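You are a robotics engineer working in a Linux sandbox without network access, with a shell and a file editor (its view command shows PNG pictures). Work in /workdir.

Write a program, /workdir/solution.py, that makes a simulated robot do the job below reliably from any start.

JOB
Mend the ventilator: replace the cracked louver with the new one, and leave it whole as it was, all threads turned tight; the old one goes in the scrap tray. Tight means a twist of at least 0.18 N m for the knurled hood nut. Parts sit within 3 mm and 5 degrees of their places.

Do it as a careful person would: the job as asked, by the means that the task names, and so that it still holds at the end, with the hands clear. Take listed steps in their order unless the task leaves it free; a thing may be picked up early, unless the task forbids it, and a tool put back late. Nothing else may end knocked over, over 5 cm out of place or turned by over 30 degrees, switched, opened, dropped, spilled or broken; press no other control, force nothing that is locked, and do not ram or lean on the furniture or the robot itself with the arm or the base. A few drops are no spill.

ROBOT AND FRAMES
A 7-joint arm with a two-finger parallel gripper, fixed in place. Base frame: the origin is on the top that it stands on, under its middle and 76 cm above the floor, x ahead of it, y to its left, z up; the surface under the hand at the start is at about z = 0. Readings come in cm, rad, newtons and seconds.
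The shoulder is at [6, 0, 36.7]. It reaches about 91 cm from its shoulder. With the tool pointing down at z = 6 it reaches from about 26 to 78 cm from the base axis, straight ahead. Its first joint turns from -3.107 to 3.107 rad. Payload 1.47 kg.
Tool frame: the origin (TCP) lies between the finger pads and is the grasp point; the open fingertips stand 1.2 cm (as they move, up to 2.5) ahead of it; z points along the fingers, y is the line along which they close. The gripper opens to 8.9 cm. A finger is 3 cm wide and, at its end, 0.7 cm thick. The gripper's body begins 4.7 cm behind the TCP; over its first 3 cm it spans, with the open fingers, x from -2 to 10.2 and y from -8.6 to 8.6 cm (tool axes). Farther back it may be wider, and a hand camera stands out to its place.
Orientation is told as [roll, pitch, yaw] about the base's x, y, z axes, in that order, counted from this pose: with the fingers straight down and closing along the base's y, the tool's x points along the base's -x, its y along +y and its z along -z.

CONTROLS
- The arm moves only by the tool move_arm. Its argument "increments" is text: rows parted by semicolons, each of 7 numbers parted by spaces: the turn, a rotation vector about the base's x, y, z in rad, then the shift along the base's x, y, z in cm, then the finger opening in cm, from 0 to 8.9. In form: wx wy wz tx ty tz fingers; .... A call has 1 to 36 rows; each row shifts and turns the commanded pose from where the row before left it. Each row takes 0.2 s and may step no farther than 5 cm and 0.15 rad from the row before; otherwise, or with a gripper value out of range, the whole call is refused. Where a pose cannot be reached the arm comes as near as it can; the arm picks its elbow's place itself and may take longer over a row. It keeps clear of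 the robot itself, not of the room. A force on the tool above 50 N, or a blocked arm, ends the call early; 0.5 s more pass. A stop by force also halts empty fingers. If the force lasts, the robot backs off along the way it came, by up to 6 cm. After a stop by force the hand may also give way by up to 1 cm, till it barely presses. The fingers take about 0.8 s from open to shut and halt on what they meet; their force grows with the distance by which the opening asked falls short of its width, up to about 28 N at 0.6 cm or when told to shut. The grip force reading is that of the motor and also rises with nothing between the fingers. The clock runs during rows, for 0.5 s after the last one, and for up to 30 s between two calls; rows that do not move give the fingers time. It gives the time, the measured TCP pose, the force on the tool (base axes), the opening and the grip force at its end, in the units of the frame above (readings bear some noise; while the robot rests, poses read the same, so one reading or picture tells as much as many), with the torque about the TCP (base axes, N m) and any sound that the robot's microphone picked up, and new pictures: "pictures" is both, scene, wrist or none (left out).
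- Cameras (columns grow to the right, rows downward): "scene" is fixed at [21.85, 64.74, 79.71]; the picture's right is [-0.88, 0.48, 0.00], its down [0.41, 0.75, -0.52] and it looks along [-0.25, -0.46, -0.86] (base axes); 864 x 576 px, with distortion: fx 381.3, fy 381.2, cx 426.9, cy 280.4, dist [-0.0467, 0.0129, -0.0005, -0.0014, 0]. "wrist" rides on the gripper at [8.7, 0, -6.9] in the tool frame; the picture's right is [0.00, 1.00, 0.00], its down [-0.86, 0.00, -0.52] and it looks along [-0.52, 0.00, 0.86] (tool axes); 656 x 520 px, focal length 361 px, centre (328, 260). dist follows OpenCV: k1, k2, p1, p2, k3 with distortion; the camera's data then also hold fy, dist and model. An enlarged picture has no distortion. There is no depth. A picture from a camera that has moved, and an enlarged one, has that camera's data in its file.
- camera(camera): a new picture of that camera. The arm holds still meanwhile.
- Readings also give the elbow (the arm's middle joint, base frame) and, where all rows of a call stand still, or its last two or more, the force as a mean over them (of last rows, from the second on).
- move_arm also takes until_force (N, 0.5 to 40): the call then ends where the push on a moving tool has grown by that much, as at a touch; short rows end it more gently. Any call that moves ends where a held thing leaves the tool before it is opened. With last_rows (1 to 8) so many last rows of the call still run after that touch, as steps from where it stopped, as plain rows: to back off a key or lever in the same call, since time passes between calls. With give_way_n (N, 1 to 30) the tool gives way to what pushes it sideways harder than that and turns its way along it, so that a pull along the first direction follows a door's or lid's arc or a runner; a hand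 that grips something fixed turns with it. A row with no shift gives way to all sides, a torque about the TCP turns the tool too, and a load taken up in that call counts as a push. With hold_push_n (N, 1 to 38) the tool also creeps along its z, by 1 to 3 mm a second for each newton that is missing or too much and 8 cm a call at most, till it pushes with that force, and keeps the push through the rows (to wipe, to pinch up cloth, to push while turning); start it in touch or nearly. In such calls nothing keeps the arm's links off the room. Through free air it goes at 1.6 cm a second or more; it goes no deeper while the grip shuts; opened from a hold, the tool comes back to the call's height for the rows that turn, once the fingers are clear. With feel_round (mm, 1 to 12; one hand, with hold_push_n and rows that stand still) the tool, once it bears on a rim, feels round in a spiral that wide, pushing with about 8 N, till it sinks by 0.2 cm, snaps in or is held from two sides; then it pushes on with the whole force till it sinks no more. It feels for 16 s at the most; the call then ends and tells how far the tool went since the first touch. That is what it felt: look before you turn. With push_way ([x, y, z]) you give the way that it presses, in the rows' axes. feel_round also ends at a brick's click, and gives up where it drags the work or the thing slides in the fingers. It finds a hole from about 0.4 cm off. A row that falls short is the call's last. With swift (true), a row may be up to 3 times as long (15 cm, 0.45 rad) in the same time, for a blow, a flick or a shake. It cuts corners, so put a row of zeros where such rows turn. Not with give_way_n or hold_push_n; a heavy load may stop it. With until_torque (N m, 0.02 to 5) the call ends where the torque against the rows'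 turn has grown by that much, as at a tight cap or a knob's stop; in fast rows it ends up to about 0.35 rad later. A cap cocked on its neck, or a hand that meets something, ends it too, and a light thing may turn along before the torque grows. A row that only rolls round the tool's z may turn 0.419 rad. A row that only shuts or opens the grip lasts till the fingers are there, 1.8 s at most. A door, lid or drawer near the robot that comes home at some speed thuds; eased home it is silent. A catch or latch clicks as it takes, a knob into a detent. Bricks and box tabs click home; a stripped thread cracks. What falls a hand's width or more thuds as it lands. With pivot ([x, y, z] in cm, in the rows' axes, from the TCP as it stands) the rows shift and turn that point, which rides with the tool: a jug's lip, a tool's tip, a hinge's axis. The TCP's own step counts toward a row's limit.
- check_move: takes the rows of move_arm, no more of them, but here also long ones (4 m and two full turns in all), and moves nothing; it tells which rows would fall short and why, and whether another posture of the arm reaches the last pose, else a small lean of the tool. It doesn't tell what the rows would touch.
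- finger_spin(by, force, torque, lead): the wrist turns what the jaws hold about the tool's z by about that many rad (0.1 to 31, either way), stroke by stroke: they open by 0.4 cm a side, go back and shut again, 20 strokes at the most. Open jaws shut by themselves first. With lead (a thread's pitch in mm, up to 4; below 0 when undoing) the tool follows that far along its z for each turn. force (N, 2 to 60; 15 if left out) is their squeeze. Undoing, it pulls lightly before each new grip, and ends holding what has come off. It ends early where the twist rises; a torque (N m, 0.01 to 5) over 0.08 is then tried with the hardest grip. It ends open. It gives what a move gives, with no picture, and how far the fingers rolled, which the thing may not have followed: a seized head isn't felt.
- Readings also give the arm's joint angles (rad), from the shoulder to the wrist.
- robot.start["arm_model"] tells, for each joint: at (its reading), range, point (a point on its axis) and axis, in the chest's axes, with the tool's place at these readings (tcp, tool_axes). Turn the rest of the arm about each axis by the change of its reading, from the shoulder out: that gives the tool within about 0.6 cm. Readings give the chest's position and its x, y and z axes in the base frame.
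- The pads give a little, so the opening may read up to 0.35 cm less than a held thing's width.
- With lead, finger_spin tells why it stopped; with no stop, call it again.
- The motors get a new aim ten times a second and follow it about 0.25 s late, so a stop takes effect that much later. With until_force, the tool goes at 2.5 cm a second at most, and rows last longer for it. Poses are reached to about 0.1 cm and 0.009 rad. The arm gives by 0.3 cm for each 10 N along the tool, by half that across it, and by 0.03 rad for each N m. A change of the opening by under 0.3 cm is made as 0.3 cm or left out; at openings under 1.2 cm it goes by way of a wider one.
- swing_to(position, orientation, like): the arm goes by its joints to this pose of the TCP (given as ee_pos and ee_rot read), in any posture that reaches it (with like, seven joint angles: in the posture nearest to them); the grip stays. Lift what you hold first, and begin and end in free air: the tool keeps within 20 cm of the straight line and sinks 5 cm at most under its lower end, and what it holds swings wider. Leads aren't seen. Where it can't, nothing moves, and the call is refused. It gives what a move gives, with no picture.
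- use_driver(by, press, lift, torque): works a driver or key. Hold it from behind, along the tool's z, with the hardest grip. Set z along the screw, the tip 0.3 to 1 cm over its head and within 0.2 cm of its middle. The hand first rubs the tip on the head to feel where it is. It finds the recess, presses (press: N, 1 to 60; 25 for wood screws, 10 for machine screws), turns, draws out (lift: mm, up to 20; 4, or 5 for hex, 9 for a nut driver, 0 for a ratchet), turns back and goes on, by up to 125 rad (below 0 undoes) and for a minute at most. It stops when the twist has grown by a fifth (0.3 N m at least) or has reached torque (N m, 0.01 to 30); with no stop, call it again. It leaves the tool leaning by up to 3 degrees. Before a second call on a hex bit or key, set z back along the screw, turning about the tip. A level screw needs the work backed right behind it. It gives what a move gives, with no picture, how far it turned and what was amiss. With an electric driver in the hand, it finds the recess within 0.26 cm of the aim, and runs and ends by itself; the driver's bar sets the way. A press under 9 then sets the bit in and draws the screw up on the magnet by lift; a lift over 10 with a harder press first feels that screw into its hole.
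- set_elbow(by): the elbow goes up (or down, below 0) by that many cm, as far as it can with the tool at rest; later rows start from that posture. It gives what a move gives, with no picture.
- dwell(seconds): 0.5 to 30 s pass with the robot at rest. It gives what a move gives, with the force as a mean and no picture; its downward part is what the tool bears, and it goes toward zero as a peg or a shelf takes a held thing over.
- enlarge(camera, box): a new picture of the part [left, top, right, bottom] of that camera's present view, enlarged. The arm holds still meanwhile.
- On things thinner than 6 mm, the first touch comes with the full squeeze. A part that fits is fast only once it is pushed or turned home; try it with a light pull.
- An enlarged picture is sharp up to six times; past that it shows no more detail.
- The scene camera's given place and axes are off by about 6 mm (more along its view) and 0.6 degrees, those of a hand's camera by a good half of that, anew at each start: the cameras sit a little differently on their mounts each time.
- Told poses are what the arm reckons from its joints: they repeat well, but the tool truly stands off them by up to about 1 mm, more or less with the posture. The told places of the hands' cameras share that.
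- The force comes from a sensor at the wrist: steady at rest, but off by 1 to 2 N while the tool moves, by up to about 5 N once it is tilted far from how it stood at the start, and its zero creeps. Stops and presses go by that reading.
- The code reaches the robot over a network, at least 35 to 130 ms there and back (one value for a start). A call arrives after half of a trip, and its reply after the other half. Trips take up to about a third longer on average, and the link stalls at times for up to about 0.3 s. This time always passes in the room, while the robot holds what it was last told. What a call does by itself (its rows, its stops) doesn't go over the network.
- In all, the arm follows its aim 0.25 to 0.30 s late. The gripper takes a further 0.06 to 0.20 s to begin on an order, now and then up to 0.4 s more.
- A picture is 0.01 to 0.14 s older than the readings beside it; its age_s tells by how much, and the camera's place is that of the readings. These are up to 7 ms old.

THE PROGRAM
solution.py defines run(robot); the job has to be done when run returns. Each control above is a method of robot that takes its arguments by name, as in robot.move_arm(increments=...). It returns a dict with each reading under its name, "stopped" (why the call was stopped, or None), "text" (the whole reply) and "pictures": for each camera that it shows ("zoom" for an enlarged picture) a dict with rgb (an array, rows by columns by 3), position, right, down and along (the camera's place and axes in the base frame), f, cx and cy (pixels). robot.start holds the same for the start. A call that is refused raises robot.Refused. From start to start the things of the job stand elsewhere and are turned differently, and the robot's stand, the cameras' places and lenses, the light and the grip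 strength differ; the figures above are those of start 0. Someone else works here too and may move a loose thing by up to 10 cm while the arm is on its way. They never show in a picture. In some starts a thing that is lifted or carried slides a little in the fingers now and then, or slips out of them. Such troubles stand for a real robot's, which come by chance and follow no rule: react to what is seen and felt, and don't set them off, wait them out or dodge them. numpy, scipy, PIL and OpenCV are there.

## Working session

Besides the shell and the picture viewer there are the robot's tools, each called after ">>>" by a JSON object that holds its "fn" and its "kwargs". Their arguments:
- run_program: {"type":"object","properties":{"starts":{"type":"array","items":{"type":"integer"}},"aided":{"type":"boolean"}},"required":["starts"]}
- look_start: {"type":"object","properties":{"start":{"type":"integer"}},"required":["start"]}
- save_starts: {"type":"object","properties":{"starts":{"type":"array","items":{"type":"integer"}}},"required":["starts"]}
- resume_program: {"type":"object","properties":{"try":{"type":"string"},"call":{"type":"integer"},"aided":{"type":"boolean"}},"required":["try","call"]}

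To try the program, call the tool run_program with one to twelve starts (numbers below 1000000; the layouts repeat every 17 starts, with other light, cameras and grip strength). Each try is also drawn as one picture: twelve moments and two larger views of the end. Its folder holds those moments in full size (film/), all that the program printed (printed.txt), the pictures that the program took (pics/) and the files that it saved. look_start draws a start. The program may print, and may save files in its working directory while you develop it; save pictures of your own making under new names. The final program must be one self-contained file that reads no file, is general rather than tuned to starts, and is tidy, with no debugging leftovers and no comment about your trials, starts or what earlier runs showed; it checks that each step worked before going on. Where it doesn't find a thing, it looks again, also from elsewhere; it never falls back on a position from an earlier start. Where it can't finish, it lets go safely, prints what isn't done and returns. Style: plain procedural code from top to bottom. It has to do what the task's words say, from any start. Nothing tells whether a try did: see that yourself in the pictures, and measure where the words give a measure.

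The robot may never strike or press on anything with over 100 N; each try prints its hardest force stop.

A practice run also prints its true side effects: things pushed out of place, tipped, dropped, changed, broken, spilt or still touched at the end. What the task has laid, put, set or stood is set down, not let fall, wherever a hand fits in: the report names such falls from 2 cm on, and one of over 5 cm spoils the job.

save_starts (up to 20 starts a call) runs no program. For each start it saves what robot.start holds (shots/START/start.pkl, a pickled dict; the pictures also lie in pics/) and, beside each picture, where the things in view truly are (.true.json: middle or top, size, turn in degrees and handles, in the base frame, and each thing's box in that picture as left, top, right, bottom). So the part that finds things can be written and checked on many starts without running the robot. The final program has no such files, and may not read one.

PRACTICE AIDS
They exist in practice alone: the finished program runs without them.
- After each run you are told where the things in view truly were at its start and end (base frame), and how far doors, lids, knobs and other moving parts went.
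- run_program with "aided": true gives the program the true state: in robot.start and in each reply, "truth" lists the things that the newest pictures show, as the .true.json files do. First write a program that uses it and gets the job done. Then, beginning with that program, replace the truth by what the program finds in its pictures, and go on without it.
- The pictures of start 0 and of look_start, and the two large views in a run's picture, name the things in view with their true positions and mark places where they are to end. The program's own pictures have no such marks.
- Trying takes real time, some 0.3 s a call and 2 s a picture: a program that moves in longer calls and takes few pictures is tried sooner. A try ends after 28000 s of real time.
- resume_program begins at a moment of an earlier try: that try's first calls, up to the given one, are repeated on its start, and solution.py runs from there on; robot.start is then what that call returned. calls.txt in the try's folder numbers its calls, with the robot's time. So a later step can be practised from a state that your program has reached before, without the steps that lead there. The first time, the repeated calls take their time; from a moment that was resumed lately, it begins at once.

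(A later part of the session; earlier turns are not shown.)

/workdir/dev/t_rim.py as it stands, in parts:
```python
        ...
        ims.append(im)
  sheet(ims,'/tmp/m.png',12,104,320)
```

>>> {"fn": "run_program", "kwargs": {"starts": [170,171,172,173,174,175,176,177,178,179,180,181]}}

```text
start 170: the program ran to its end; ended at 456 s after 218 calls; force stops 0; side effects: none; picture: runs/060_start170/film.png
truly, at the start (base frame, cm): cover pole middle [54.7, 26.6, 9.9], turned -140.0 degrees; louver middle [36.0, 36.2, 1.7], turned -143.0 degrees; rain hood middle [54.8, 26.6, 16.9], turned -140.0 degrees; knurled hood nut middle [54.7, 26.6, 19.7], turned -140.0 degrees; cracked louver middle [54.8, 26.6, 14.2], turned -140.0 degrees; scrap tray top [58.3, 45.6, 0.4], turned -135.0 degrees; cover pole leaflet middle [28.9, -10.9, 13.3], turned -128.0 degrees
truly, at the end (base frame, cm): cover pole middle [54.8, 26.7, 9.9], turned -140.0 degrees; rain hood middle [54.8, 26.7, 16.9], turned -164.0 degrees; knurled hood nut middle [54.8, 26.7, 19.7], turned 44.0 degrees; cracked louver middle [58.3, 45.7, 2.1], turned 174.0 degrees; scrap tray top [58.3, 45.6, 0.4], turned -135.0 degrees; scrap tray middle [58.3, 45.6, 1.4], turned -135.0 degrees; blue canvas swatch middle [74.0, 5.4, 1.5], turned 135.0 degrees
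The ventilator is mended.

start 171: the program ran to its end; ended at 431 s after 214 calls; force stops 0; side effects: none; picture: runs/060_start171/film.png
truly, at the start (base frame, cm): cover pole middle [33.8, -35.3, 9.9], turned 15.0 degrees; louver middle [57.0, -50.6, 1.7], turned 139.0 degrees; rain hood middle [33.8, -35.3, 16.9], turned 15.0 degrees; knurled hood nut middle [33.8, -35.3, 19.7], turned 15.0 degrees; cracked louver middle [33.8, -35.3, 14.2], turned 15.0 degrees; scrap tray top [16.5, -41.0, 0.4], turned 0.0 degrees
truly, at the end (base frame, cm): cover pole middle [33.8, -35.3, 9.9], turned 15.0 degrees; louver middle [33.9, -35.3, 14.2], turned 131.0 degrees; rain hood middle [33.8, -35.3, 16.9], turned 16.0 degrees; knurled hood nut middle [33.8, -35.3, 19.7], turned -151.0 degrees; cracked louver middle [16.5, -40.7, 2.1], turned -23.0 degrees; scrap tray top [16.5, -41.0, 0.4], turned 0.0 degrees; scrap tray middle [16.5, -41.0, 1.4], turned 0.0 degrees
The ventilator is mended.

start 172: the program ran to its end; ended at 496 s after 232 calls; force stops 0; side effects: none; picture: runs/060_start172/film.png
truly, at the start (base frame, cm): cover pole middle [52.9, 24.8, 9.9], turned -130.0 degrees; louver middle [47.4, 40.0, 1.7], turned -58.0 degrees; rain hood middle [52.9, 24.8, 16.9], turned -130.0 degrees; knurled hood nut middle [52.9, 24.8, 19.7], turned -130.0 degrees; cracked louver middle [52.9, 24.8, 14.2], turned -130.0 degrees; scrap tray top [58.3, 45.6, 0.4], turned -135.0 degrees
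truly, at the end (base frame, cm): cover pole middle [52.9, 24.8, 9.9], turned -130.0 degrees; louver middle [52.9, 24.9, 14.2], turned -75.0 degrees; rain hood middle [52.9, 24.9, 16.9], turned -140.0 degrees; knurled hood nut middle [52.9, 24.8, 19.7], turned -104.0 degrees; cracked louver middle [58.2, 45.8, 2.1], turned -168.0 degrees; scrap tray top [58.3, 45.6, 0.4], turned -135.0 degrees; scrap tray middle [58.3, 45.6, 1.4], turned -135.0 degrees; blue canvas swatch middle [74.0, 5.4, 1.5], turned 135.0 degrees
Trying again: the nut left the fingers
The ventilator is mended.

start 173: the program ran to its end; ended at 493 s after 246 calls; force stops 0; side effects: none; picture: runs/060_start173/film.png
truly, at the start (base frame, cm): cover pole middle [45.0, 25.2, 9.9], turned -126.0 degrees; louver middle [25.8, 17.6, 1.7], turned -16.0 degrees; rain hood middle [45.0, 25.2, 16.9], turned -126.0 degrees; knurled hood nut middle [45.0, 25.2, 19.7], turned -126.0 degrees; scrap tray top [61.9, 35.0, 0.4], turned -135.0 degrees; cover pole leaflet middle [32.5, -16.7, 13.3], turned -141.0 degrees
truly, at the end (base frame, cm): cover pole middle [45.1, 25.2, 9.9], turned -126.0 degrees; rain hood middle [45.1, 25.3, 16.9], turned -136.0 degrees; knurled hood nut middle [45.1, 25.2, 19.7], turned 54.0 degrees; cracked louver middle [61.8, 35.0, 2.1], turned -169.0 degrees; scrap tray top [61.9, 35.0, 0.4], turned -135.0 degrees; scrap tray middle [61.9, 35.0, 1.4], turned -135.0 degrees
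The ventilator is mended.

start 174: the program ran to its end; ended at 461 s after 224 calls; force stops 0; side effects: none; picture: runs/060_start174/film.png
truly, at the start (base frame, cm): cover pole middle [56.0, 9.5, 9.9], turned -114.0 degrees; louver middle [45.3, 19.0, 1.7], turned 111.0 degrees; rain hood middle [56.0, 9.5, 16.9], turned -114.0 degrees; knurled hood nut middle [56.0, 9.5, 19.7], turned -114.0 degrees; cracked louver middle [56.0, 9.5, 14.2], turned -114.0 degrees; scrap tray top [58.3, 31.5, 0.4], turned -135.0 degrees
truly, at the end (base frame, cm): cover pole middle [56.1, 9.6, 9.9], turned -113.0 degrees; louver middle [56.1, 9.6, 14.2], turned 131.0 degrees; rain hood middle [56.1, 9.6, 16.9], turned -113.0 degrees; knurled hood nut middle [56.1, 9.6, 19.7], turned 57.0 degrees; cracked louver middle [58.5, 31.3, 2.1], turned -45.0 degrees; scrap tray top [58.3, 31.5, 0.4], turned -135.0 degrees; scrap tray middle [58.3, 31.5, 1.4], turned -135.0 degrees; blue canvas swatch middle [74.0, -8.7, 1.5], turned 135.0 degrees; teal canvas swatch middle [80.0, -2.7, 1.5], turned 135.0 degrees; grey canvas swatch middle [68.0, -14.7, 1.5], turned 135.0 degrees; swatch rest middle [77.1, -5.7, 0.7], turned 135.0 degrees
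Trying again: the nut is not where it was
The ventilator is mended.

start 175: the program ran to its end; ended at 452 s after 219 calls; force stops 0; side effects: none; picture: runs/060_start175/film.png
truly, at the start (base frame, cm): cover pole middle [41.7, 33.3, 9.9], turned 78.0 degrees; louver middle [53.2, 50.5, 1.7], turned 1.0 degrees; rain hood middle [41.7, 33.3, 16.9], turned 78.0 degrees; knurled hood nut middle [41.7, 33.3, 19.7], turned 78.0 degrees; cracked louver middle [41.7, 33.3, 14.2], turned 78.0 degrees; scrap tray top [51.0, 16.5, 0.4], turned 90.0 degrees; grey canvas swatch middle [11.5, 42.3, 1.5], turned 0.0 degrees; swatch book leaflet middle [-11.0, 56.9, 13.3], turned 0.0 degrees; blue canvas swatch middle [11.5, 33.8, 1.5], turned 0.0 degrees; swatch rest middle [11.5, 29.5, 0.7], turned 0.0 degrees; teal canvas swatch middle [11.5, 25.3, 1.5], turned 0.0 degrees; swatch book cover middle [-11.0, 34.5, 1.5], turned 0.0 degrees; swatch rest middle [-11.0, 34.5, 0.7], turned 0.0 degrees; cover pole leaflet middle [22.7, 73.9, 13.3], turned 89.0 degrees; yellow canvas swatch middle [11.5, 16.8, 1.5], turned 0.0 degrees; swatch book back middle [-11.0, 23.0, 3.1], turned 0.0 degrees
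truly, at the end (base frame, cm): cover pole middle [41.8, 33.4, 9.9], turned 78.0 degrees; louver middle [41.8, 33.4, 14.2], turned -4.0 degrees; rain hood middle [41.8, 33.3, 16.9], turned 73.0 degrees; knurled hood nut middle [41.8, 33.4, 19.7], turned -76.0 degrees; cracked louver middle [50.7, 16.5, 2.1], turned 62.0 degrees; scrap tray top [51.0, 16.5, 0.4], turned 90.0 degrees; scrap tray middle [51.0, 16.5, 1.4], turned 90.0 degrees
Trying again: the hood is not where it was
The ventilator is mended.

start 176: the program ran to its end; ended at 442 s after 217 calls; force stops 0; side effects: none; picture: runs/060_start176/film.png
truly, at the start (base frame, cm): cover pole middle [48.2, 26.2, 9.9], turned -139.0 degrees; louver middle [32.4, 35.8, 1.7], turned 49.0 degrees; rain hood middle [48.2, 26.2, 16.9], turned -139.0 degrees; knurled hood nut middle [48.2, 26.2, 19.7], turned -139.0 degrees; scrap tray top [58.3, 38.5, 0.4], turned -135.0 degrees
truly, at the end (base frame, cm): cover pole middle [48.2, 26.2, 9.9], turned -139.0 degrees; rain hood middle [48.3, 26.2, 16.9], turned -151.0 degrees; knurled hood nut middle [48.2, 26.2, 19.7], turned 57.0 degrees; cracked louver middle [58.3, 38.6, 2.1], turned 177.0 degrees; scrap tray top [58.3, 38.5, 0.4], turned -135.0 degrees; scrap tray middle [58.3, 38.5, 1.4], turned -135.0 degrees
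The ventilator is mended.

start 177: the program ran to its end; ended at 452 s after 227 calls; force stops 0; side effects: none; picture: runs/060_start177/film.png
truly, at the start (base frame, cm): cover pole middle [54.5, -7.8, 9.9], turned 164.0 degrees; louver middle [59.2, -29.3, 1.7], turned -30.0 degrees; rain hood middle [54.5, -7.8, 16.9], turned 164.0 degrees; knurled hood nut middle [54.5, -7.8, 19.7], turned 164.0 degrees; cracked louver middle [54.5, -7.8, 14.2], turned 164.0 degrees; scrap tray top [73.5, -19.0, 0.4], turned 180.0 degrees; cover pole leaflet middle [15.9, -36.2, 13.3], turned 179.0 degrees; grey canvas swatch middle [47.7, -58.5, 1.5], turned 90.0 degrees
truly, at the end (base frame, cm): cover pole middle [54.5, -7.8, 9.9], turned 164.0 degrees; rain hood middle [54.6, -7.8, 16.9], turned 163.0 degrees; knurled hood nut middle [54.5, -7.8, 19.7], turned -88.0 degrees; cracked louver middle [73.5, -18.8, 2.1], turned 117.0 degrees; scrap tray top [73.5, -19.0, 0.4], turned 180.0 degrees; scrap tray middle [73.5, -19.0, 1.4], turned 180.0 degrees
The ventilator is mended.

start 178: the program ran to its end; ended at 444 s after 212 calls; force stops 0; side effects: none; picture: runs/060_start178/film.png
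truly, at the start (base frame, cm): cover pole middle [9.4, 50.1, 9.9], turned -99.0 degrees; louver middle [22.7, 47.7, 1.7], turned -22.0 degrees; rain hood middle [9.4, 50.1, 16.9], turned -99.0 degrees; knurled hood nut middle [9.4, 50.1, 19.7], turned -99.0 degrees; scrap tray top [14.0, 68.5, 0.4], turned -90.0 degrees; cover pole leaflet middle [33.8, 15.7, 13.3], turned -77.0 degrees
truly, at the end (base frame, cm): cover pole middle [9.4, 50.2, 9.9], turned -99.0 degrees; rain hood middle [9.3, 50.2, 16.9], turned -122.0 degrees; knurled hood nut middle [9.4, 50.2, 19.7], turned 83.0 degrees; cracked louver middle [13.8, 68.4, 2.1], turned -150.0 degrees; scrap tray top [14.0, 68.5, 0.4], turned -90.0 degrees; scrap tray middle [14.0, 68.5, 1.4], turned -90.0 degrees
The ventilator is mended.

start 179: the program ran to its end; ended at 459 s after 226 calls; force stops 0; side effects: none; picture: runs/060_start179/film.png
truly, at the start (base frame, cm): cover pole middle [45.7, 23.2, 9.9], turned -110.0 degrees; louver middle [23.8, 35.0, 1.7], turned -109.0 degrees; rain hood middle [45.7, 23.2, 16.9], turned -110.0 degrees; knurled hood nut middle [45.7, 23.2, 19.7], turned -110.0 degrees; scrap tray top [54.8, 42.1, 0.4], turned -135.0 degrees
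truly, at the end (base frame, cm): cover pole middle [45.7, 23.2, 9.9], turned -110.0 degrees; rain hood middle [45.8, 23.3, 16.9], turned -87.0 degrees; knurled hood nut middle [45.7, 23.2, 19.7], turned 94.0 degrees; cracked louver middle [54.7, 42.1, 2.1], turned -151.0 degrees; scrap tray top [54.8, 42.1, 0.4], turned -135.0 degrees; scrap tray middle [54.8, 42.1, 1.4], turned -135.0 degrees
The ventilator is mended.

start 180: the program ran to its end; ended at 477 s after 238 calls; force stops 0; side effects: none; picture: runs/060_start180/film.png
truly, at the start (base frame, cm): cover pole middle [52.3, -17.8, 9.9], turned 179.0 degrees; louver middle [48.8, 10.4, 1.7], turned 41.0 degrees; rain hood middle [52.3, -17.8, 16.9], turned 179.0 degrees; knurled hood nut middle [52.3, -17.8, 19.7], turned 179.0 degrees; cracked louver middle [52.3, -17.8, 14.2], turned 179.0 degrees; scrap tray top [68.5, -14.0, 0.4], turned 180.0 degrees
truly, at the end (base frame, cm): cover pole middle [52.4, -17.7, 9.9], turned 178.0 degrees; louver middle [52.4, -17.8, 14.2], turned -170.0 degrees; rain hood middle [52.4, -17.8, 16.9], turned 178.0 degrees; knurled hood nut middle [52.4, -17.7, 19.7], turned 14.0 degrees; cracked louver middle [68.5, -14.0, 2.1], turned 132.0 degrees; scrap tray top [68.5, -14.0, 0.4], turned 180.0 degrees; scrap tray middle [68.5, -14.0, 1.4], turned 180.0 degrees; cover pole leaflet middle [20.6, -27.2, 13.3], turned -166.0 degrees
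The ventilator is mended.

start 181: the program ran to its end; ended at 465 s after 237 calls; force stops 0; side effects: none; picture: runs/060_start181/film.png
truly, at the start (base frame, cm): cover pole middle [53.2, 16.3, 9.9], turned -120.0 degrees; louver middle [27.0, 21.9, 1.7], turned -7.0 degrees; rain hood middle [53.2, 16.3, 16.9], turned -120.0 degrees; knurled hood nut middle [53.2, 16.3, 19.7], turned -120.0 degrees; cracked louver middle [53.2, 16.3, 14.2], turned -120.0 degrees; scrap tray top [61.9, 35.0, 0.4], turned -135.0 degrees; scrap tray middle [61.9, 35.0, 1.4], turned -135.0 degrees
truly, at the end (base frame, cm): cover pole middle [53.3, 16.3, 9.9], turned -120.0 degrees; rain hood middle [53.3, 16.3, 16.9], turned -155.0 degrees; knurled hood nut middle [53.3, 16.3, 19.7], turned 86.0 degrees; cracked louver middle [61.8, 35.1, 2.1], turned -151.0 degrees; scrap tray top [61.9, 35.0, 0.4], turned -135.0 degrees; scrap tray middle [61.9, 35.0, 1.4], turned -135.0 degrees
The ventilator is mended.
```

```bash
cd /workdir && grep -n "log(" solution.py; ls runs/060_start170 runs/060_start170/film; tail -5 runs/060_start170/calls.txt; python3 - <<'E'
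import cv2,glob,numpy as np
ims=[]
for s in range(170,182):
    im=cv2.imread(f'/workdir/runs/060_start{s}/film.png')
    h=im.shape[0]; c=im[h-400:h,20:620].copy()
    cv2.putText(c,str(s),(5,25),0,.8,(255,255,255),2); ims.append(c)
cv2.imwrite('/tmp/m.png',np.vstack([np.hstack(ims[i:i+3]) for i in range(0,12,3)]))
E
```

```text
942:    red, _, blue = np.log(np.concatenate(colours) + 10).mean(0)
runs/060_start170:
calls.txt
film
film.png
pics
printed.txt
solution.py

runs/060_start170/film:
00_0s.png
01_31s.png
02_53s.png
03_70s.png
04_93s.png
05_120s.png
06_155s.png
07_197s.png
08_246s.png
09_294s.png
10_369s.png
11_456s.png
214 450.4 s move_arm
215 452.5 s move_arm
216 453.8 s move_arm
217 454.7 s move_arm
218 456.4 s move_arm
```

View /tmp/m.png

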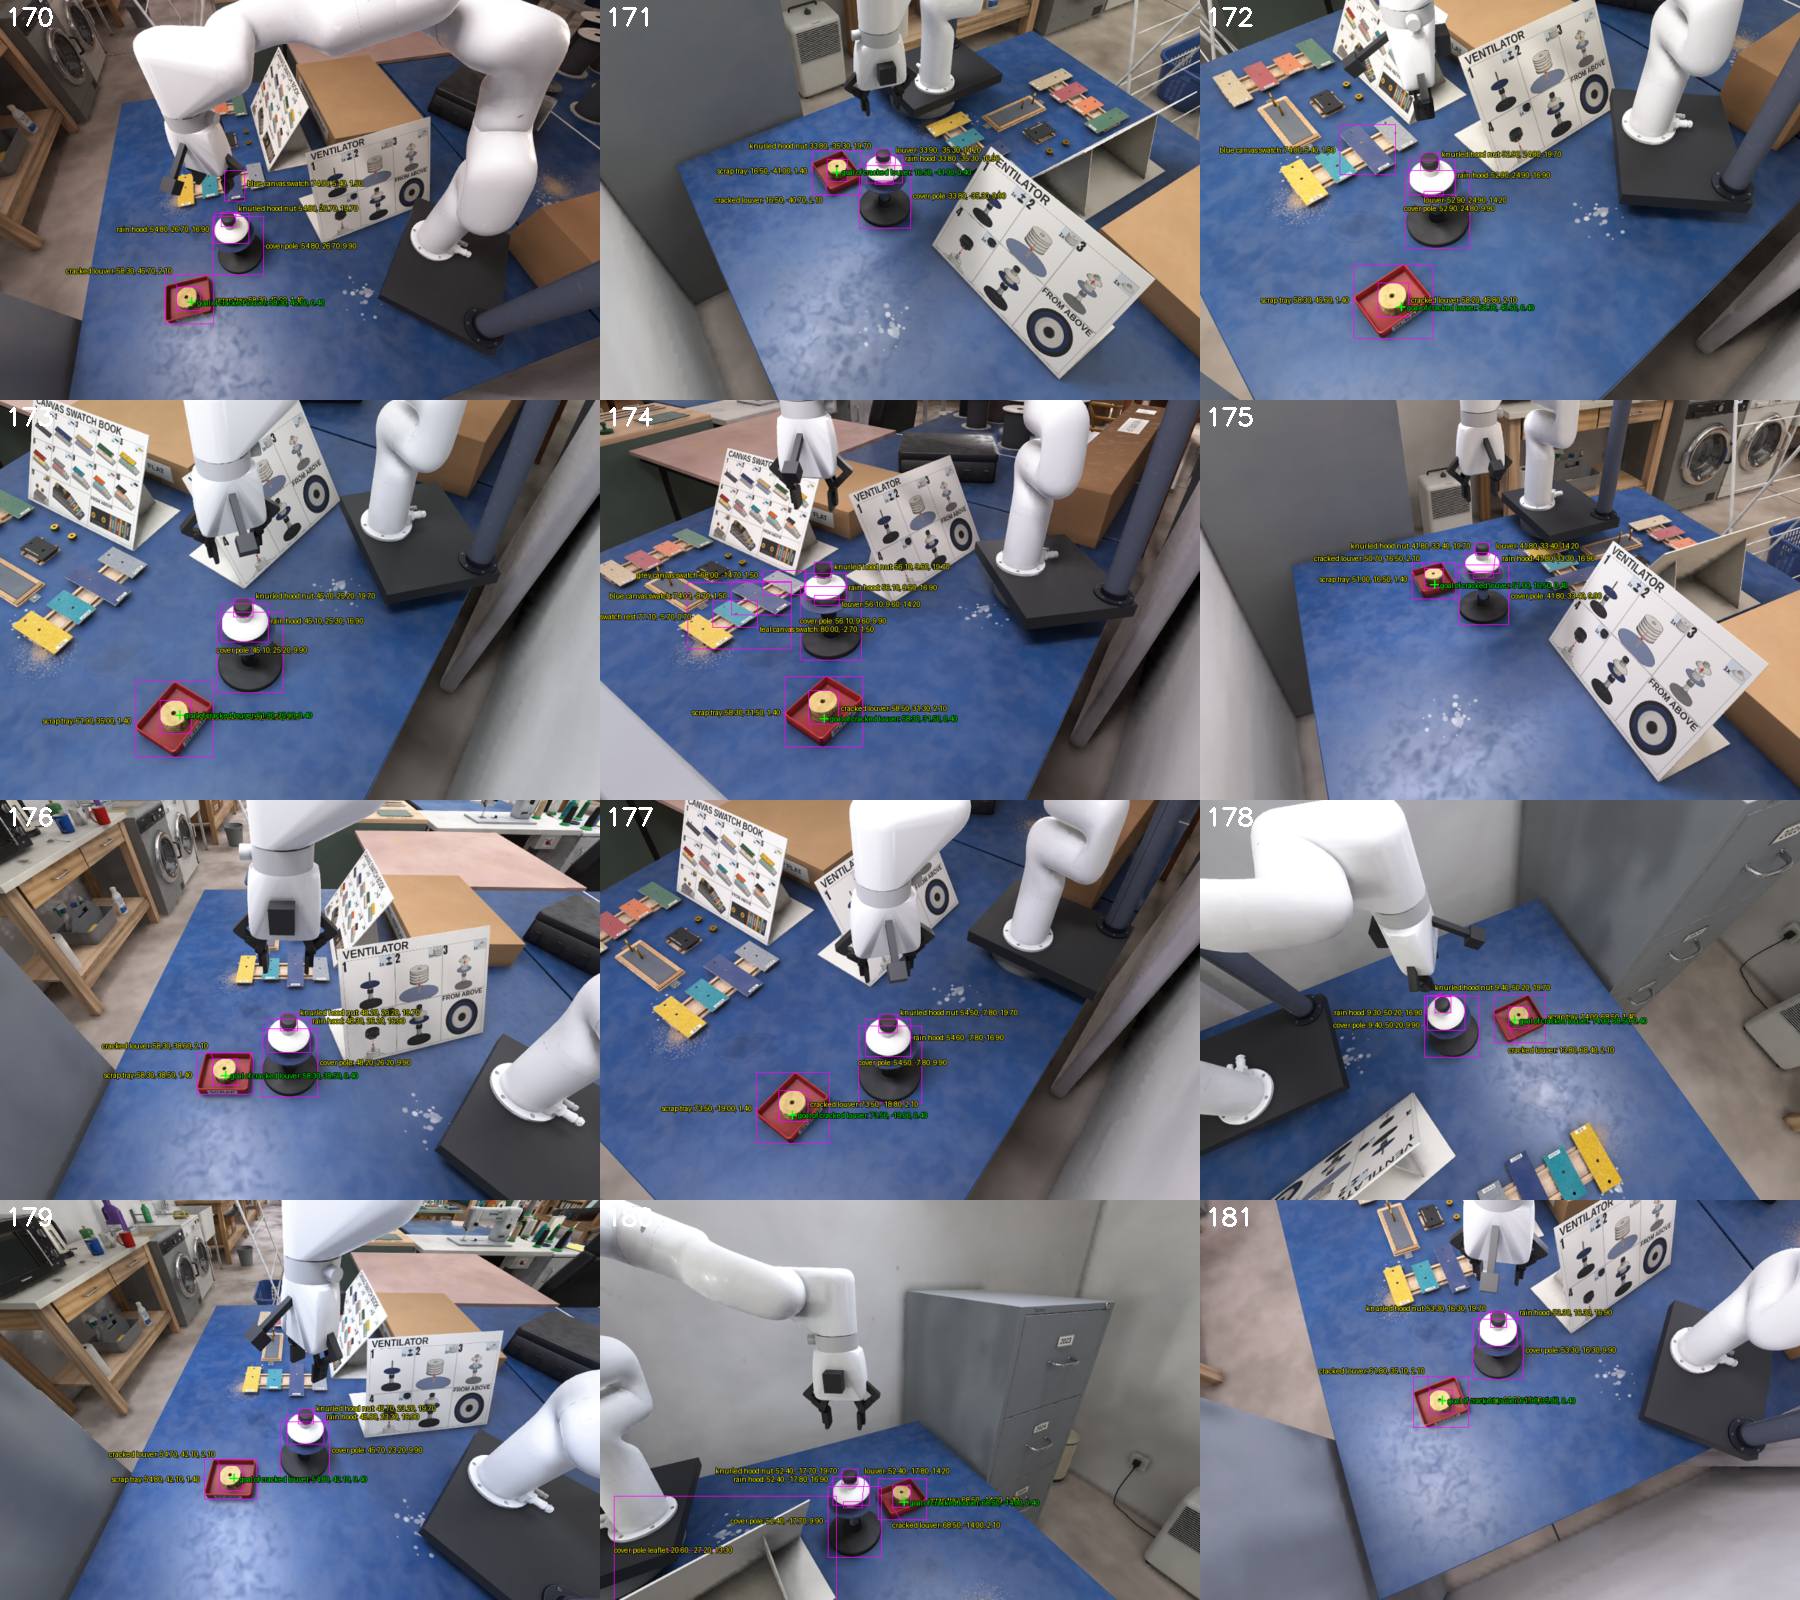

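>>> {"fn": "run_program", "kwargs": {"starts": [182,183,184,185,186,187,188,189,190,191,192,193]}}

```text
start 182: the program ran to its end; ended at 480 s after 234 calls; force stops 0; side effects: none; picture: runs/061_start182/film.png
truly, at the start (base frame, cm): cover pole middle [49.3, 21.9, 9.9], turned -120.0 degrees; louver middle [28.1, 21.6, 1.7], turned -66.0 degrees; rain hood middle [49.3, 21.9, 16.9], turned -120.0 degrees; knurled hood nut middle [49.3, 21.9, 19.7], turned -120.0 degrees; scrap tray top [54.8, 42.1, 0.4], turned -135.0 degrees; cover pole leaflet middle [27.1, -13.5, 13.3], turned -146.0 degrees
truly, at the end (base frame, cm): cover pole middle [49.3, 21.9, 9.9], turned -120.0 degrees; rain hood middle [49.3, 21.9, 16.9], turned -138.0 degrees; knurled hood nut middle [49.3, 21.9, 19.7], turned 64.0 degrees; cracked louver middle [54.7, 42.0, 2.1], turned -159.0 degrees; scrap tray top [54.8, 42.1, 0.4], turned -135.0 degrees; scrap tray middle [54.8, 42.1, 1.4], turned -135.0 degrees
The ventilator is mended.

start 183: the program ran to its end; ended at 465 s after 230 calls; force stops 0; side effects: none; picture: runs/061_start183/film.png
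truly, at the start (base frame, cm): cover pole middle [44.4, 27.8, 9.9], turned -105.0 degrees; louver middle [24.4, 38.9, 1.7], turned 22.0 degrees; rain hood middle [44.4, 27.8, 16.9], turned -105.0 degrees; knurled hood nut middle [44.4, 27.8, 19.7], turned -105.0 degrees; cracked louver middle [44.4, 27.8, 14.2], turned -105.0 degrees; scrap tray top [58.3, 45.6, 0.4], turned -135.0 degrees
truly, at the end (base frame, cm): cover pole middle [44.5, 27.9, 9.9], turned -105.0 degrees; rain hood middle [44.5, 27.9, 16.9], turned -104.0 degrees; knurled hood nut middle [44.5, 27.9, 19.7], turned 76.0 degrees; cracked louver middle [58.3, 45.7, 2.1], turned -151.0 degrees; scrap tray top [58.3, 45.6, 0.4], turned -135.0 degrees; scrap tray middle [58.3, 45.6, 1.4], turned -135.0 degrees
The ventilator is mended.

start 184: the program ran to its end; ended at 449 s after 215 calls; force stops 0; side effects: none; picture: runs/061_start184/film.png
truly, at the start (base frame, cm): cover pole middle [45.4, 34.9, 9.9], turned -144.0 degrees; louver middle [31.5, 24.6, 1.7], turned -180.0 degrees; rain hood middle [45.4, 34.9, 16.9], turned -144.0 degrees; knurled hood nut middle [45.4, 34.9, 19.7], turned -144.0 degrees; cracked louver middle [45.4, 34.9, 14.2], turned -144.0 degrees; scrap tray top [58.3, 45.6, 0.4], turned -135.0 degrees; cover pole leaflet middle [38.7, -8.8, 13.3], turned -129.0 degrees; grey canvas swatch middle [68.0, -0.6, 1.5], turned 135.0 degrees
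truly, at the end (base frame, cm): cover pole middle [45.4, 34.9, 9.9], turned -144.0 degrees; rain hood middle [45.4, 34.9, 16.9], turned -154.0 degrees; knurled hood nut middle [45.4, 34.9, 19.7], turned 37.0 degrees; cracked louver middle [58.2, 45.7, 2.1], turned 165.0 degrees; scrap tray top [58.3, 45.6, 0.4], turned -135.0 degrees; scrap tray middle [58.3, 45.6, 1.4], turned -135.0 degrees
The ventilator is mended.

start 185: the program ran to its end; ended at 512 s after 248 calls; force stops 0; side effects: none; picture: runs/061_start185/film.png
truly, at the start (base frame, cm): cover pole middle [41.6, 33.2, 9.9], turned -136.0 degrees; louver middle [23.1, 38.4, 1.7], turned 145.0 degrees; rain hood middle [41.6, 33.2, 16.9], turned -136.0 degrees; knurled hood nut middle [41.6, 33.2, 19.7], turned -136.0 degrees; scrap tray top [58.3, 45.6, 0.4], turned -135.0 degrees
truly, at the end (base frame, cm): cover pole middle [41.6, 33.3, 9.9], turned -136.0 degrees; rain hood middle [41.5, 33.3, 16.9], turned -127.0 degrees; knurled hood nut middle [41.6, 33.3, 19.7], turned 50.0 degrees; cracked louver middle [58.3, 45.6, 2.1], turned 170.0 degrees; scrap tray top [58.3, 45.6, 0.4], turned -135.0 degrees; scrap tray middle [58.3, 45.6, 1.4], turned -135.0 degrees; cover pole leaflet middle [36.4, -0.7, 13.3], turned -130.0 degrees
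Trying again: the nut left the fingers
The ventilator is mended.

start 186: the program ran to its end; ended at 439 s after 218 calls; force stops 0; side effects: none; picture: runs/061_start186/film.png
truly, at the start (base frame, cm): cover pole middle [51.1, 29.5, 9.9], turned -118.0 degrees; louver middle [35.3, 24.2, 1.7], turned -139.0 degrees; rain hood middle [51.1, 29.5, 16.9], turned -118.0 degrees; knurled hood nut middle [51.1, 29.5, 19.7], turned -118.0 degrees; cracked louver middle [51.1, 29.5, 14.2], turned -118.0 degrees; scrap tray top [58.3, 45.6, 0.4], turned -135.0 degrees; cover pole leaflet middle [31.8, -9.3, 13.3], turned -147.0 degrees
truly, at the end (base frame, cm): cover pole middle [51.1, 29.5, 9.9], turned -118.0 degrees; louver middle [51.2, 29.5, 14.2], turned -146.0 degrees; rain hood middle [51.2, 29.5, 16.9], turned -130.0 degrees; knurled hood nut middle [51.1, 29.5, 19.7], turned 71.0 degrees; cracked louver middle [58.3, 45.7, 2.1], turned -168.0 degrees; scrap tray top [58.3, 45.6, 0.4], turned -135.0 degrees; scrap tray middle [58.3, 45.6, 1.4], turned -135.0 degrees
The ventilator is mended.

start 187: the program ran to its end; ended at 527 s after 241 calls; force stops 0; side effects: none; picture: runs/061_start187/film.png
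truly, at the start (base frame, cm): cover pole middle [54.7, 26.6, 9.9], turned -140.0 degrees; louver middle [36.0, 36.2, 1.7], turned -143.0 degrees; rain hood middle [54.8, 26.6, 16.9], turned -140.0 degrees; knurled hood nut middle [54.7, 26.6, 19.7], turned -140.0 degrees; cracked louver middle [54.8, 26.6, 14.2], turned -140.0 degrees; scrap tray top [58.3, 45.6, 0.4], turned -135.0 degrees; cover pole leaflet middle [28.9, -10.9, 13.3], turned -128.0 degrees
truly, at the end (base frame, cm): cover pole middle [54.8, 26.7, 9.9], turned -140.0 degrees; louver middle [54.8, 26.7, 14.2], turned -166.0 degrees; rain hood middle [54.8, 26.6, 16.9], turned -163.0 degrees; knurled hood nut middle [54.8, 26.7, 19.7], turned 17.0 degrees; cracked louver middle [58.2, 45.8, 2.1], turned 171.0 degrees; scrap tray middle [58.3, 45.6, 1.4], turned -135.0 degrees; blue canvas swatch middle [74.0, 5.4, 1.5], turned 135.0 degrees
Trying again: the nut is not where it was
The ventilator is mended.

start 188: the program ran to its end; ended at 459 s after 231 calls; force stops 0; side effects: none; picture: runs/061_start188/film.png
truly, at the start (base frame, cm): cover pole middle [33.8, -35.3, 9.9], turned 15.0 degrees; louver middle [57.0, -50.6, 1.7], turned 139.0 degrees; rain hood middle [33.8, -35.3, 16.9], turned 15.0 degrees; knurled hood nut middle [33.8, -35.3, 19.7], turned 15.0 degrees; cracked louver middle [33.8, -35.3, 14.2], turned 15.0 degrees; scrap tray top [16.5, -41.0, 0.4], turned 0.0 degrees; blue canvas swatch middle [33.8, -1.5, 1.5], turned -90.0 degrees; grey canvas swatch middle [42.3, -1.5, 1.5], turned -90.0 degrees; teal canvas swatch middle [25.3, -1.5, 1.5], turned -90.0 degrees; swatch rest middle [29.5, -1.5, 0.7], turned -90.0 degrees
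truly, at the end (base frame, cm): cover pole middle [33.8, -35.3, 9.9], turned 15.0 degrees; louver middle [33.8, -35.3, 14.2], turned 132.0 degrees; rain hood middle [33.8, -35.4, 16.9], turned 16.0 degrees; knurled hood nut middle [33.8, -35.3, 19.7], turned -154.0 degrees; cracked louver middle [16.6, -40.7, 2.1], turned -20.0 degrees; scrap tray top [16.5, -41.0, 0.4], turned 0.0 degrees; scrap tray middle [16.5, -41.0, 1.4], turned 0.0 degrees
The ventilator is mended.

start 189: the program ran to its end; ended at 444 s after 216 calls; force stops 0; side effects: none; picture: runs/061_start189/film.png
truly, at the start (base frame, cm): cover pole middle [52.9, 24.8, 9.9], turned -130.0 degrees; louver middle [47.4, 40.0, 1.7], turned -58.0 degrees; rain hood middle [52.9, 24.8, 16.9], turned -130.0 degrees; knurled hood nut middle [52.9, 24.8, 19.7], turned -130.0 degrees; cracked louver middle [52.9, 24.8, 14.2], turned -130.0 degrees; scrap tray top [58.3, 45.6, 0.4], turned -135.0 degrees
truly, at the end (base frame, cm): cover pole middle [52.9, 24.8, 9.9], turned -130.0 degrees; rain hood middle [52.9, 24.8, 16.9], turned -140.0 degrees; knurled hood nut middle [52.9, 24.8, 19.7], turned 75.0 degrees; cracked louver middle [58.3, 45.7, 2.1], turned -167.0 degrees; scrap tray top [58.3, 45.6, 0.4], turned -135.0 degrees; scrap tray middle [58.3, 45.6, 1.4], turned -135.0 degrees; blue canvas swatch middle [74.0, 5.4, 1.5], turned 135.0 degrees
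The ventilator is mended.

start 190: the program ran to its end; ended at 539 s after 269 calls; force stops 0; side effects: none; picture: runs/061_start190/film.png
truly, at the start (base frame, cm): cover pole middle [45.0, 25.2, 9.9], turned -126.0 degrees; louver middle [25.8, 17.6, 1.7], turned -16.0 degrees; rain hood middle [45.0, 25.2, 16.9], turned -126.0 degrees; knurled hood nut middle [45.0, 25.2, 19.7], turned -126.0 degrees; cracked louver middle [45.0, 25.2, 14.2], turned -126.0 degrees; scrap tray top [61.9, 35.0, 0.4], turned -135.0 degrees
truly, at the end (base frame, cm): cover pole middle [45.3, 25.0, 9.9], turned -128.0 degrees; louver middle [45.3, 25.1, 14.2], turned -36.0 degrees; rain hood middle [45.3, 25.0, 16.9], turned -139.0 degrees; knurled hood nut middle [45.3, 25.0, 19.7], turned 60.0 degrees; cracked louver middle [61.7, 35.1, 2.1], turned -175.0 degrees; scrap tray top [61.9, 35.0, 0.4], turned -135.0 degrees; scrap tray middle [61.9, 35.0, 1.4], turned -135.0 degrees
Trying again: the new louver left the fingers
The ventilator is mended.

start 191: the program ran to its end; ended at 446 s after 220 calls; force stops 0; side effects: none; picture: runs/061_start191/film.png
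truly, at the start (base frame, cm): cover pole middle [56.0, 9.5, 9.9], turned -114.0 degrees; louver middle [45.3, 19.0, 1.7], turned 111.0 degrees; rain hood middle [56.0, 9.5, 16.9], turned -114.0 degrees; knurled hood nut middle [56.0, 9.5, 19.7], turned -114.0 degrees; cracked louver middle [56.0, 9.5, 14.2], turned -114.0 degrees; scrap tray top [58.3, 31.5, 0.4], turned -135.0 degrees
truly, at the end (base frame, cm): cover pole middle [56.1, 9.5, 9.9], turned -114.0 degrees; louver middle [56.1, 9.6, 14.2], turned 96.0 degrees; rain hood middle [56.1, 9.6, 16.9], turned -124.0 degrees; knurled hood nut middle [56.1, 9.5, 19.7], turned 69.0 degrees; cracked louver middle [58.4, 31.5, 2.1], turned -135.0 degrees; scrap tray top [58.3, 31.5, 0.4], turned -135.0 degrees; scrap tray middle [58.3, 31.5, 1.4], turned -135.0 degrees; blue canvas swatch middle [74.0, -8.7, 1.5], turned 135.0 degrees; teal canvas swatch middle [80.0, -2.7, 1.5], turned 135.0 degrees; grey canvas swatch middle [68.0, -14.7, 1.5], turned 135.0 degrees; swatch rest middle [77.1, -5.7, 0.7], turned 135.0 degrees
The ventilator is mended.

start 192: the program ran to its end; ended at 448 s after 215 calls; force stops 0; side effects: none; picture: runs/061_start192/film.png
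truly, at the start (base frame, cm): cover pole middle [41.7, 33.3, 9.9], turned 78.0 degrees; louver middle [53.2, 50.5, 1.7], turned 1.0 degrees; rain hood middle [41.7, 33.3, 16.9], turned 78.0 degrees; knurled hood nut middle [41.7, 33.3, 19.7], turned 78.0 degrees; cracked louver middle [41.7, 33.3, 14.2], turned 78.0 degrees; scrap tray top [51.0, 16.5, 0.4], turned 90.0 degrees; swatch book leaflet middle [-11.0, 56.9, 13.3], turned 0.0 degrees; grey canvas swatch middle [11.5, 42.3, 1.5], turned 0.0 degrees; blue canvas swatch middle [11.5, 33.8, 1.5], turned 0.0 degrees; cover pole leaflet middle [22.7, 73.9, 13.3], turned 89.0 degrees
truly, at the end (base frame, cm): cover pole middle [41.8, 33.4, 9.9], turned 78.0 degrees; louver middle [41.8, 33.5, 14.2], turned -3.0 degrees; rain hood middle [41.8, 33.5, 16.9], turned 61.0 degrees; knurled hood nut middle [41.8, 33.4, 19.7], turned -98.0 degrees; cracked louver middle [50.7, 16.4, 2.1], turned 62.0 degrees; scrap tray top [51.0, 16.5, 0.4], turned 90.0 degrees; scrap tray middle [51.0, 16.5, 1.4], turned 90.0 degrees
The ventilator is mended.

start 193: the program ran to its end; ended at 464 s after 231 calls; force stops 0; side effects: none; picture: runs/061_start193/film.png
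truly, at the start (base frame, cm): cover pole middle [48.2, 26.2, 9.9], turned -139.0 degrees; louver middle [32.4, 35.8, 1.7], turned 49.0 degrees; rain hood middle [48.2, 26.2, 16.9], turned -139.0 degrees; knurled hood nut middle [48.2, 26.2, 19.7], turned -139.0 degrees; cracked louver middle [48.2, 26.2, 14.2], turned -139.0 degrees; scrap tray top [58.3, 38.5, 0.4], turned -135.0 degrees; cover pole leaflet middle [35.9, -7.4, 13.3], turned -121.0 degrees
truly, at the end (base frame, cm): cover pole middle [48.2, 26.3, 9.9], turned -139.0 degrees; louver middle [48.3, 26.3, 14.2], turned 27.0 degrees; rain hood middle [48.2, 26.3, 16.9], turned -151.0 degrees; knurled hood nut middle [48.2, 26.3, 19.7], turned 65.0 degrees; cracked louver middle [58.4, 38.6, 2.1], turned 178.0 degrees; scrap tray top [58.3, 38.5, 0.4], turned -135.0 degrees; scrap tray middle [58.3, 38.5, 1.4], turned -135.0 degrees
Trying again: the hood is not where it was
The ventilator is mended.
```

```bash
cd /workdir && python3 - <<'E'
import cv2,glob,numpy as np
ims=[]
for s in range(182,194):
    im=cv2.imread(f'/workdir/runs/061_start{s}/film.png')
    h=im.shape[0]; c=im[h-400:h,20:620].copy()
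    cv2.putText(c,str(s),(5,25),0,.8,(255,255,255),2); ims.append(c)
cv2.imwrite('/tmp/m.png',np.vstack([np.hstack(ims[i:i+3]) for i in range(0,12,3)]))
fs=sorted(glob.glob('/workdir/runs/061_start190/pics/*_wrist.png'))
print(len(fs),[f.split('/')[-1][:3] for f in fs])
sel=fs[19:43]
ims=[]
for f in sel:
    c=cv2.resize(cv2.imread(f),(300,238),interpolation=cv2.INTER_AREA); cv2.putText(c,f.split('/')[-1][:3],(5,20),0,.6,(255,255,0),2); ims.append(c)
while len(ims)%6: ims.append(ims[0]*0)
cv2.imwrite('/tmp/n.png',np.vstack([np.hstack(ims[i:i+6]) for i in range(0,len(ims),6)]))
E
```

```text
50 ['000', '005', '007', '010', '012', '015', '018', '021', '044', '065', '092', '095', '102', '105', '112', '115', '121', '124', '131', '133', '135', '143', '147', '152', '159', '161', '164', '166', '168', '171', '173', '177', '183', '186', '192', '195', '200', '203', '211', '213', '219', '221', '228', '231', '236', '239', '260', '277', '295', '312']
```

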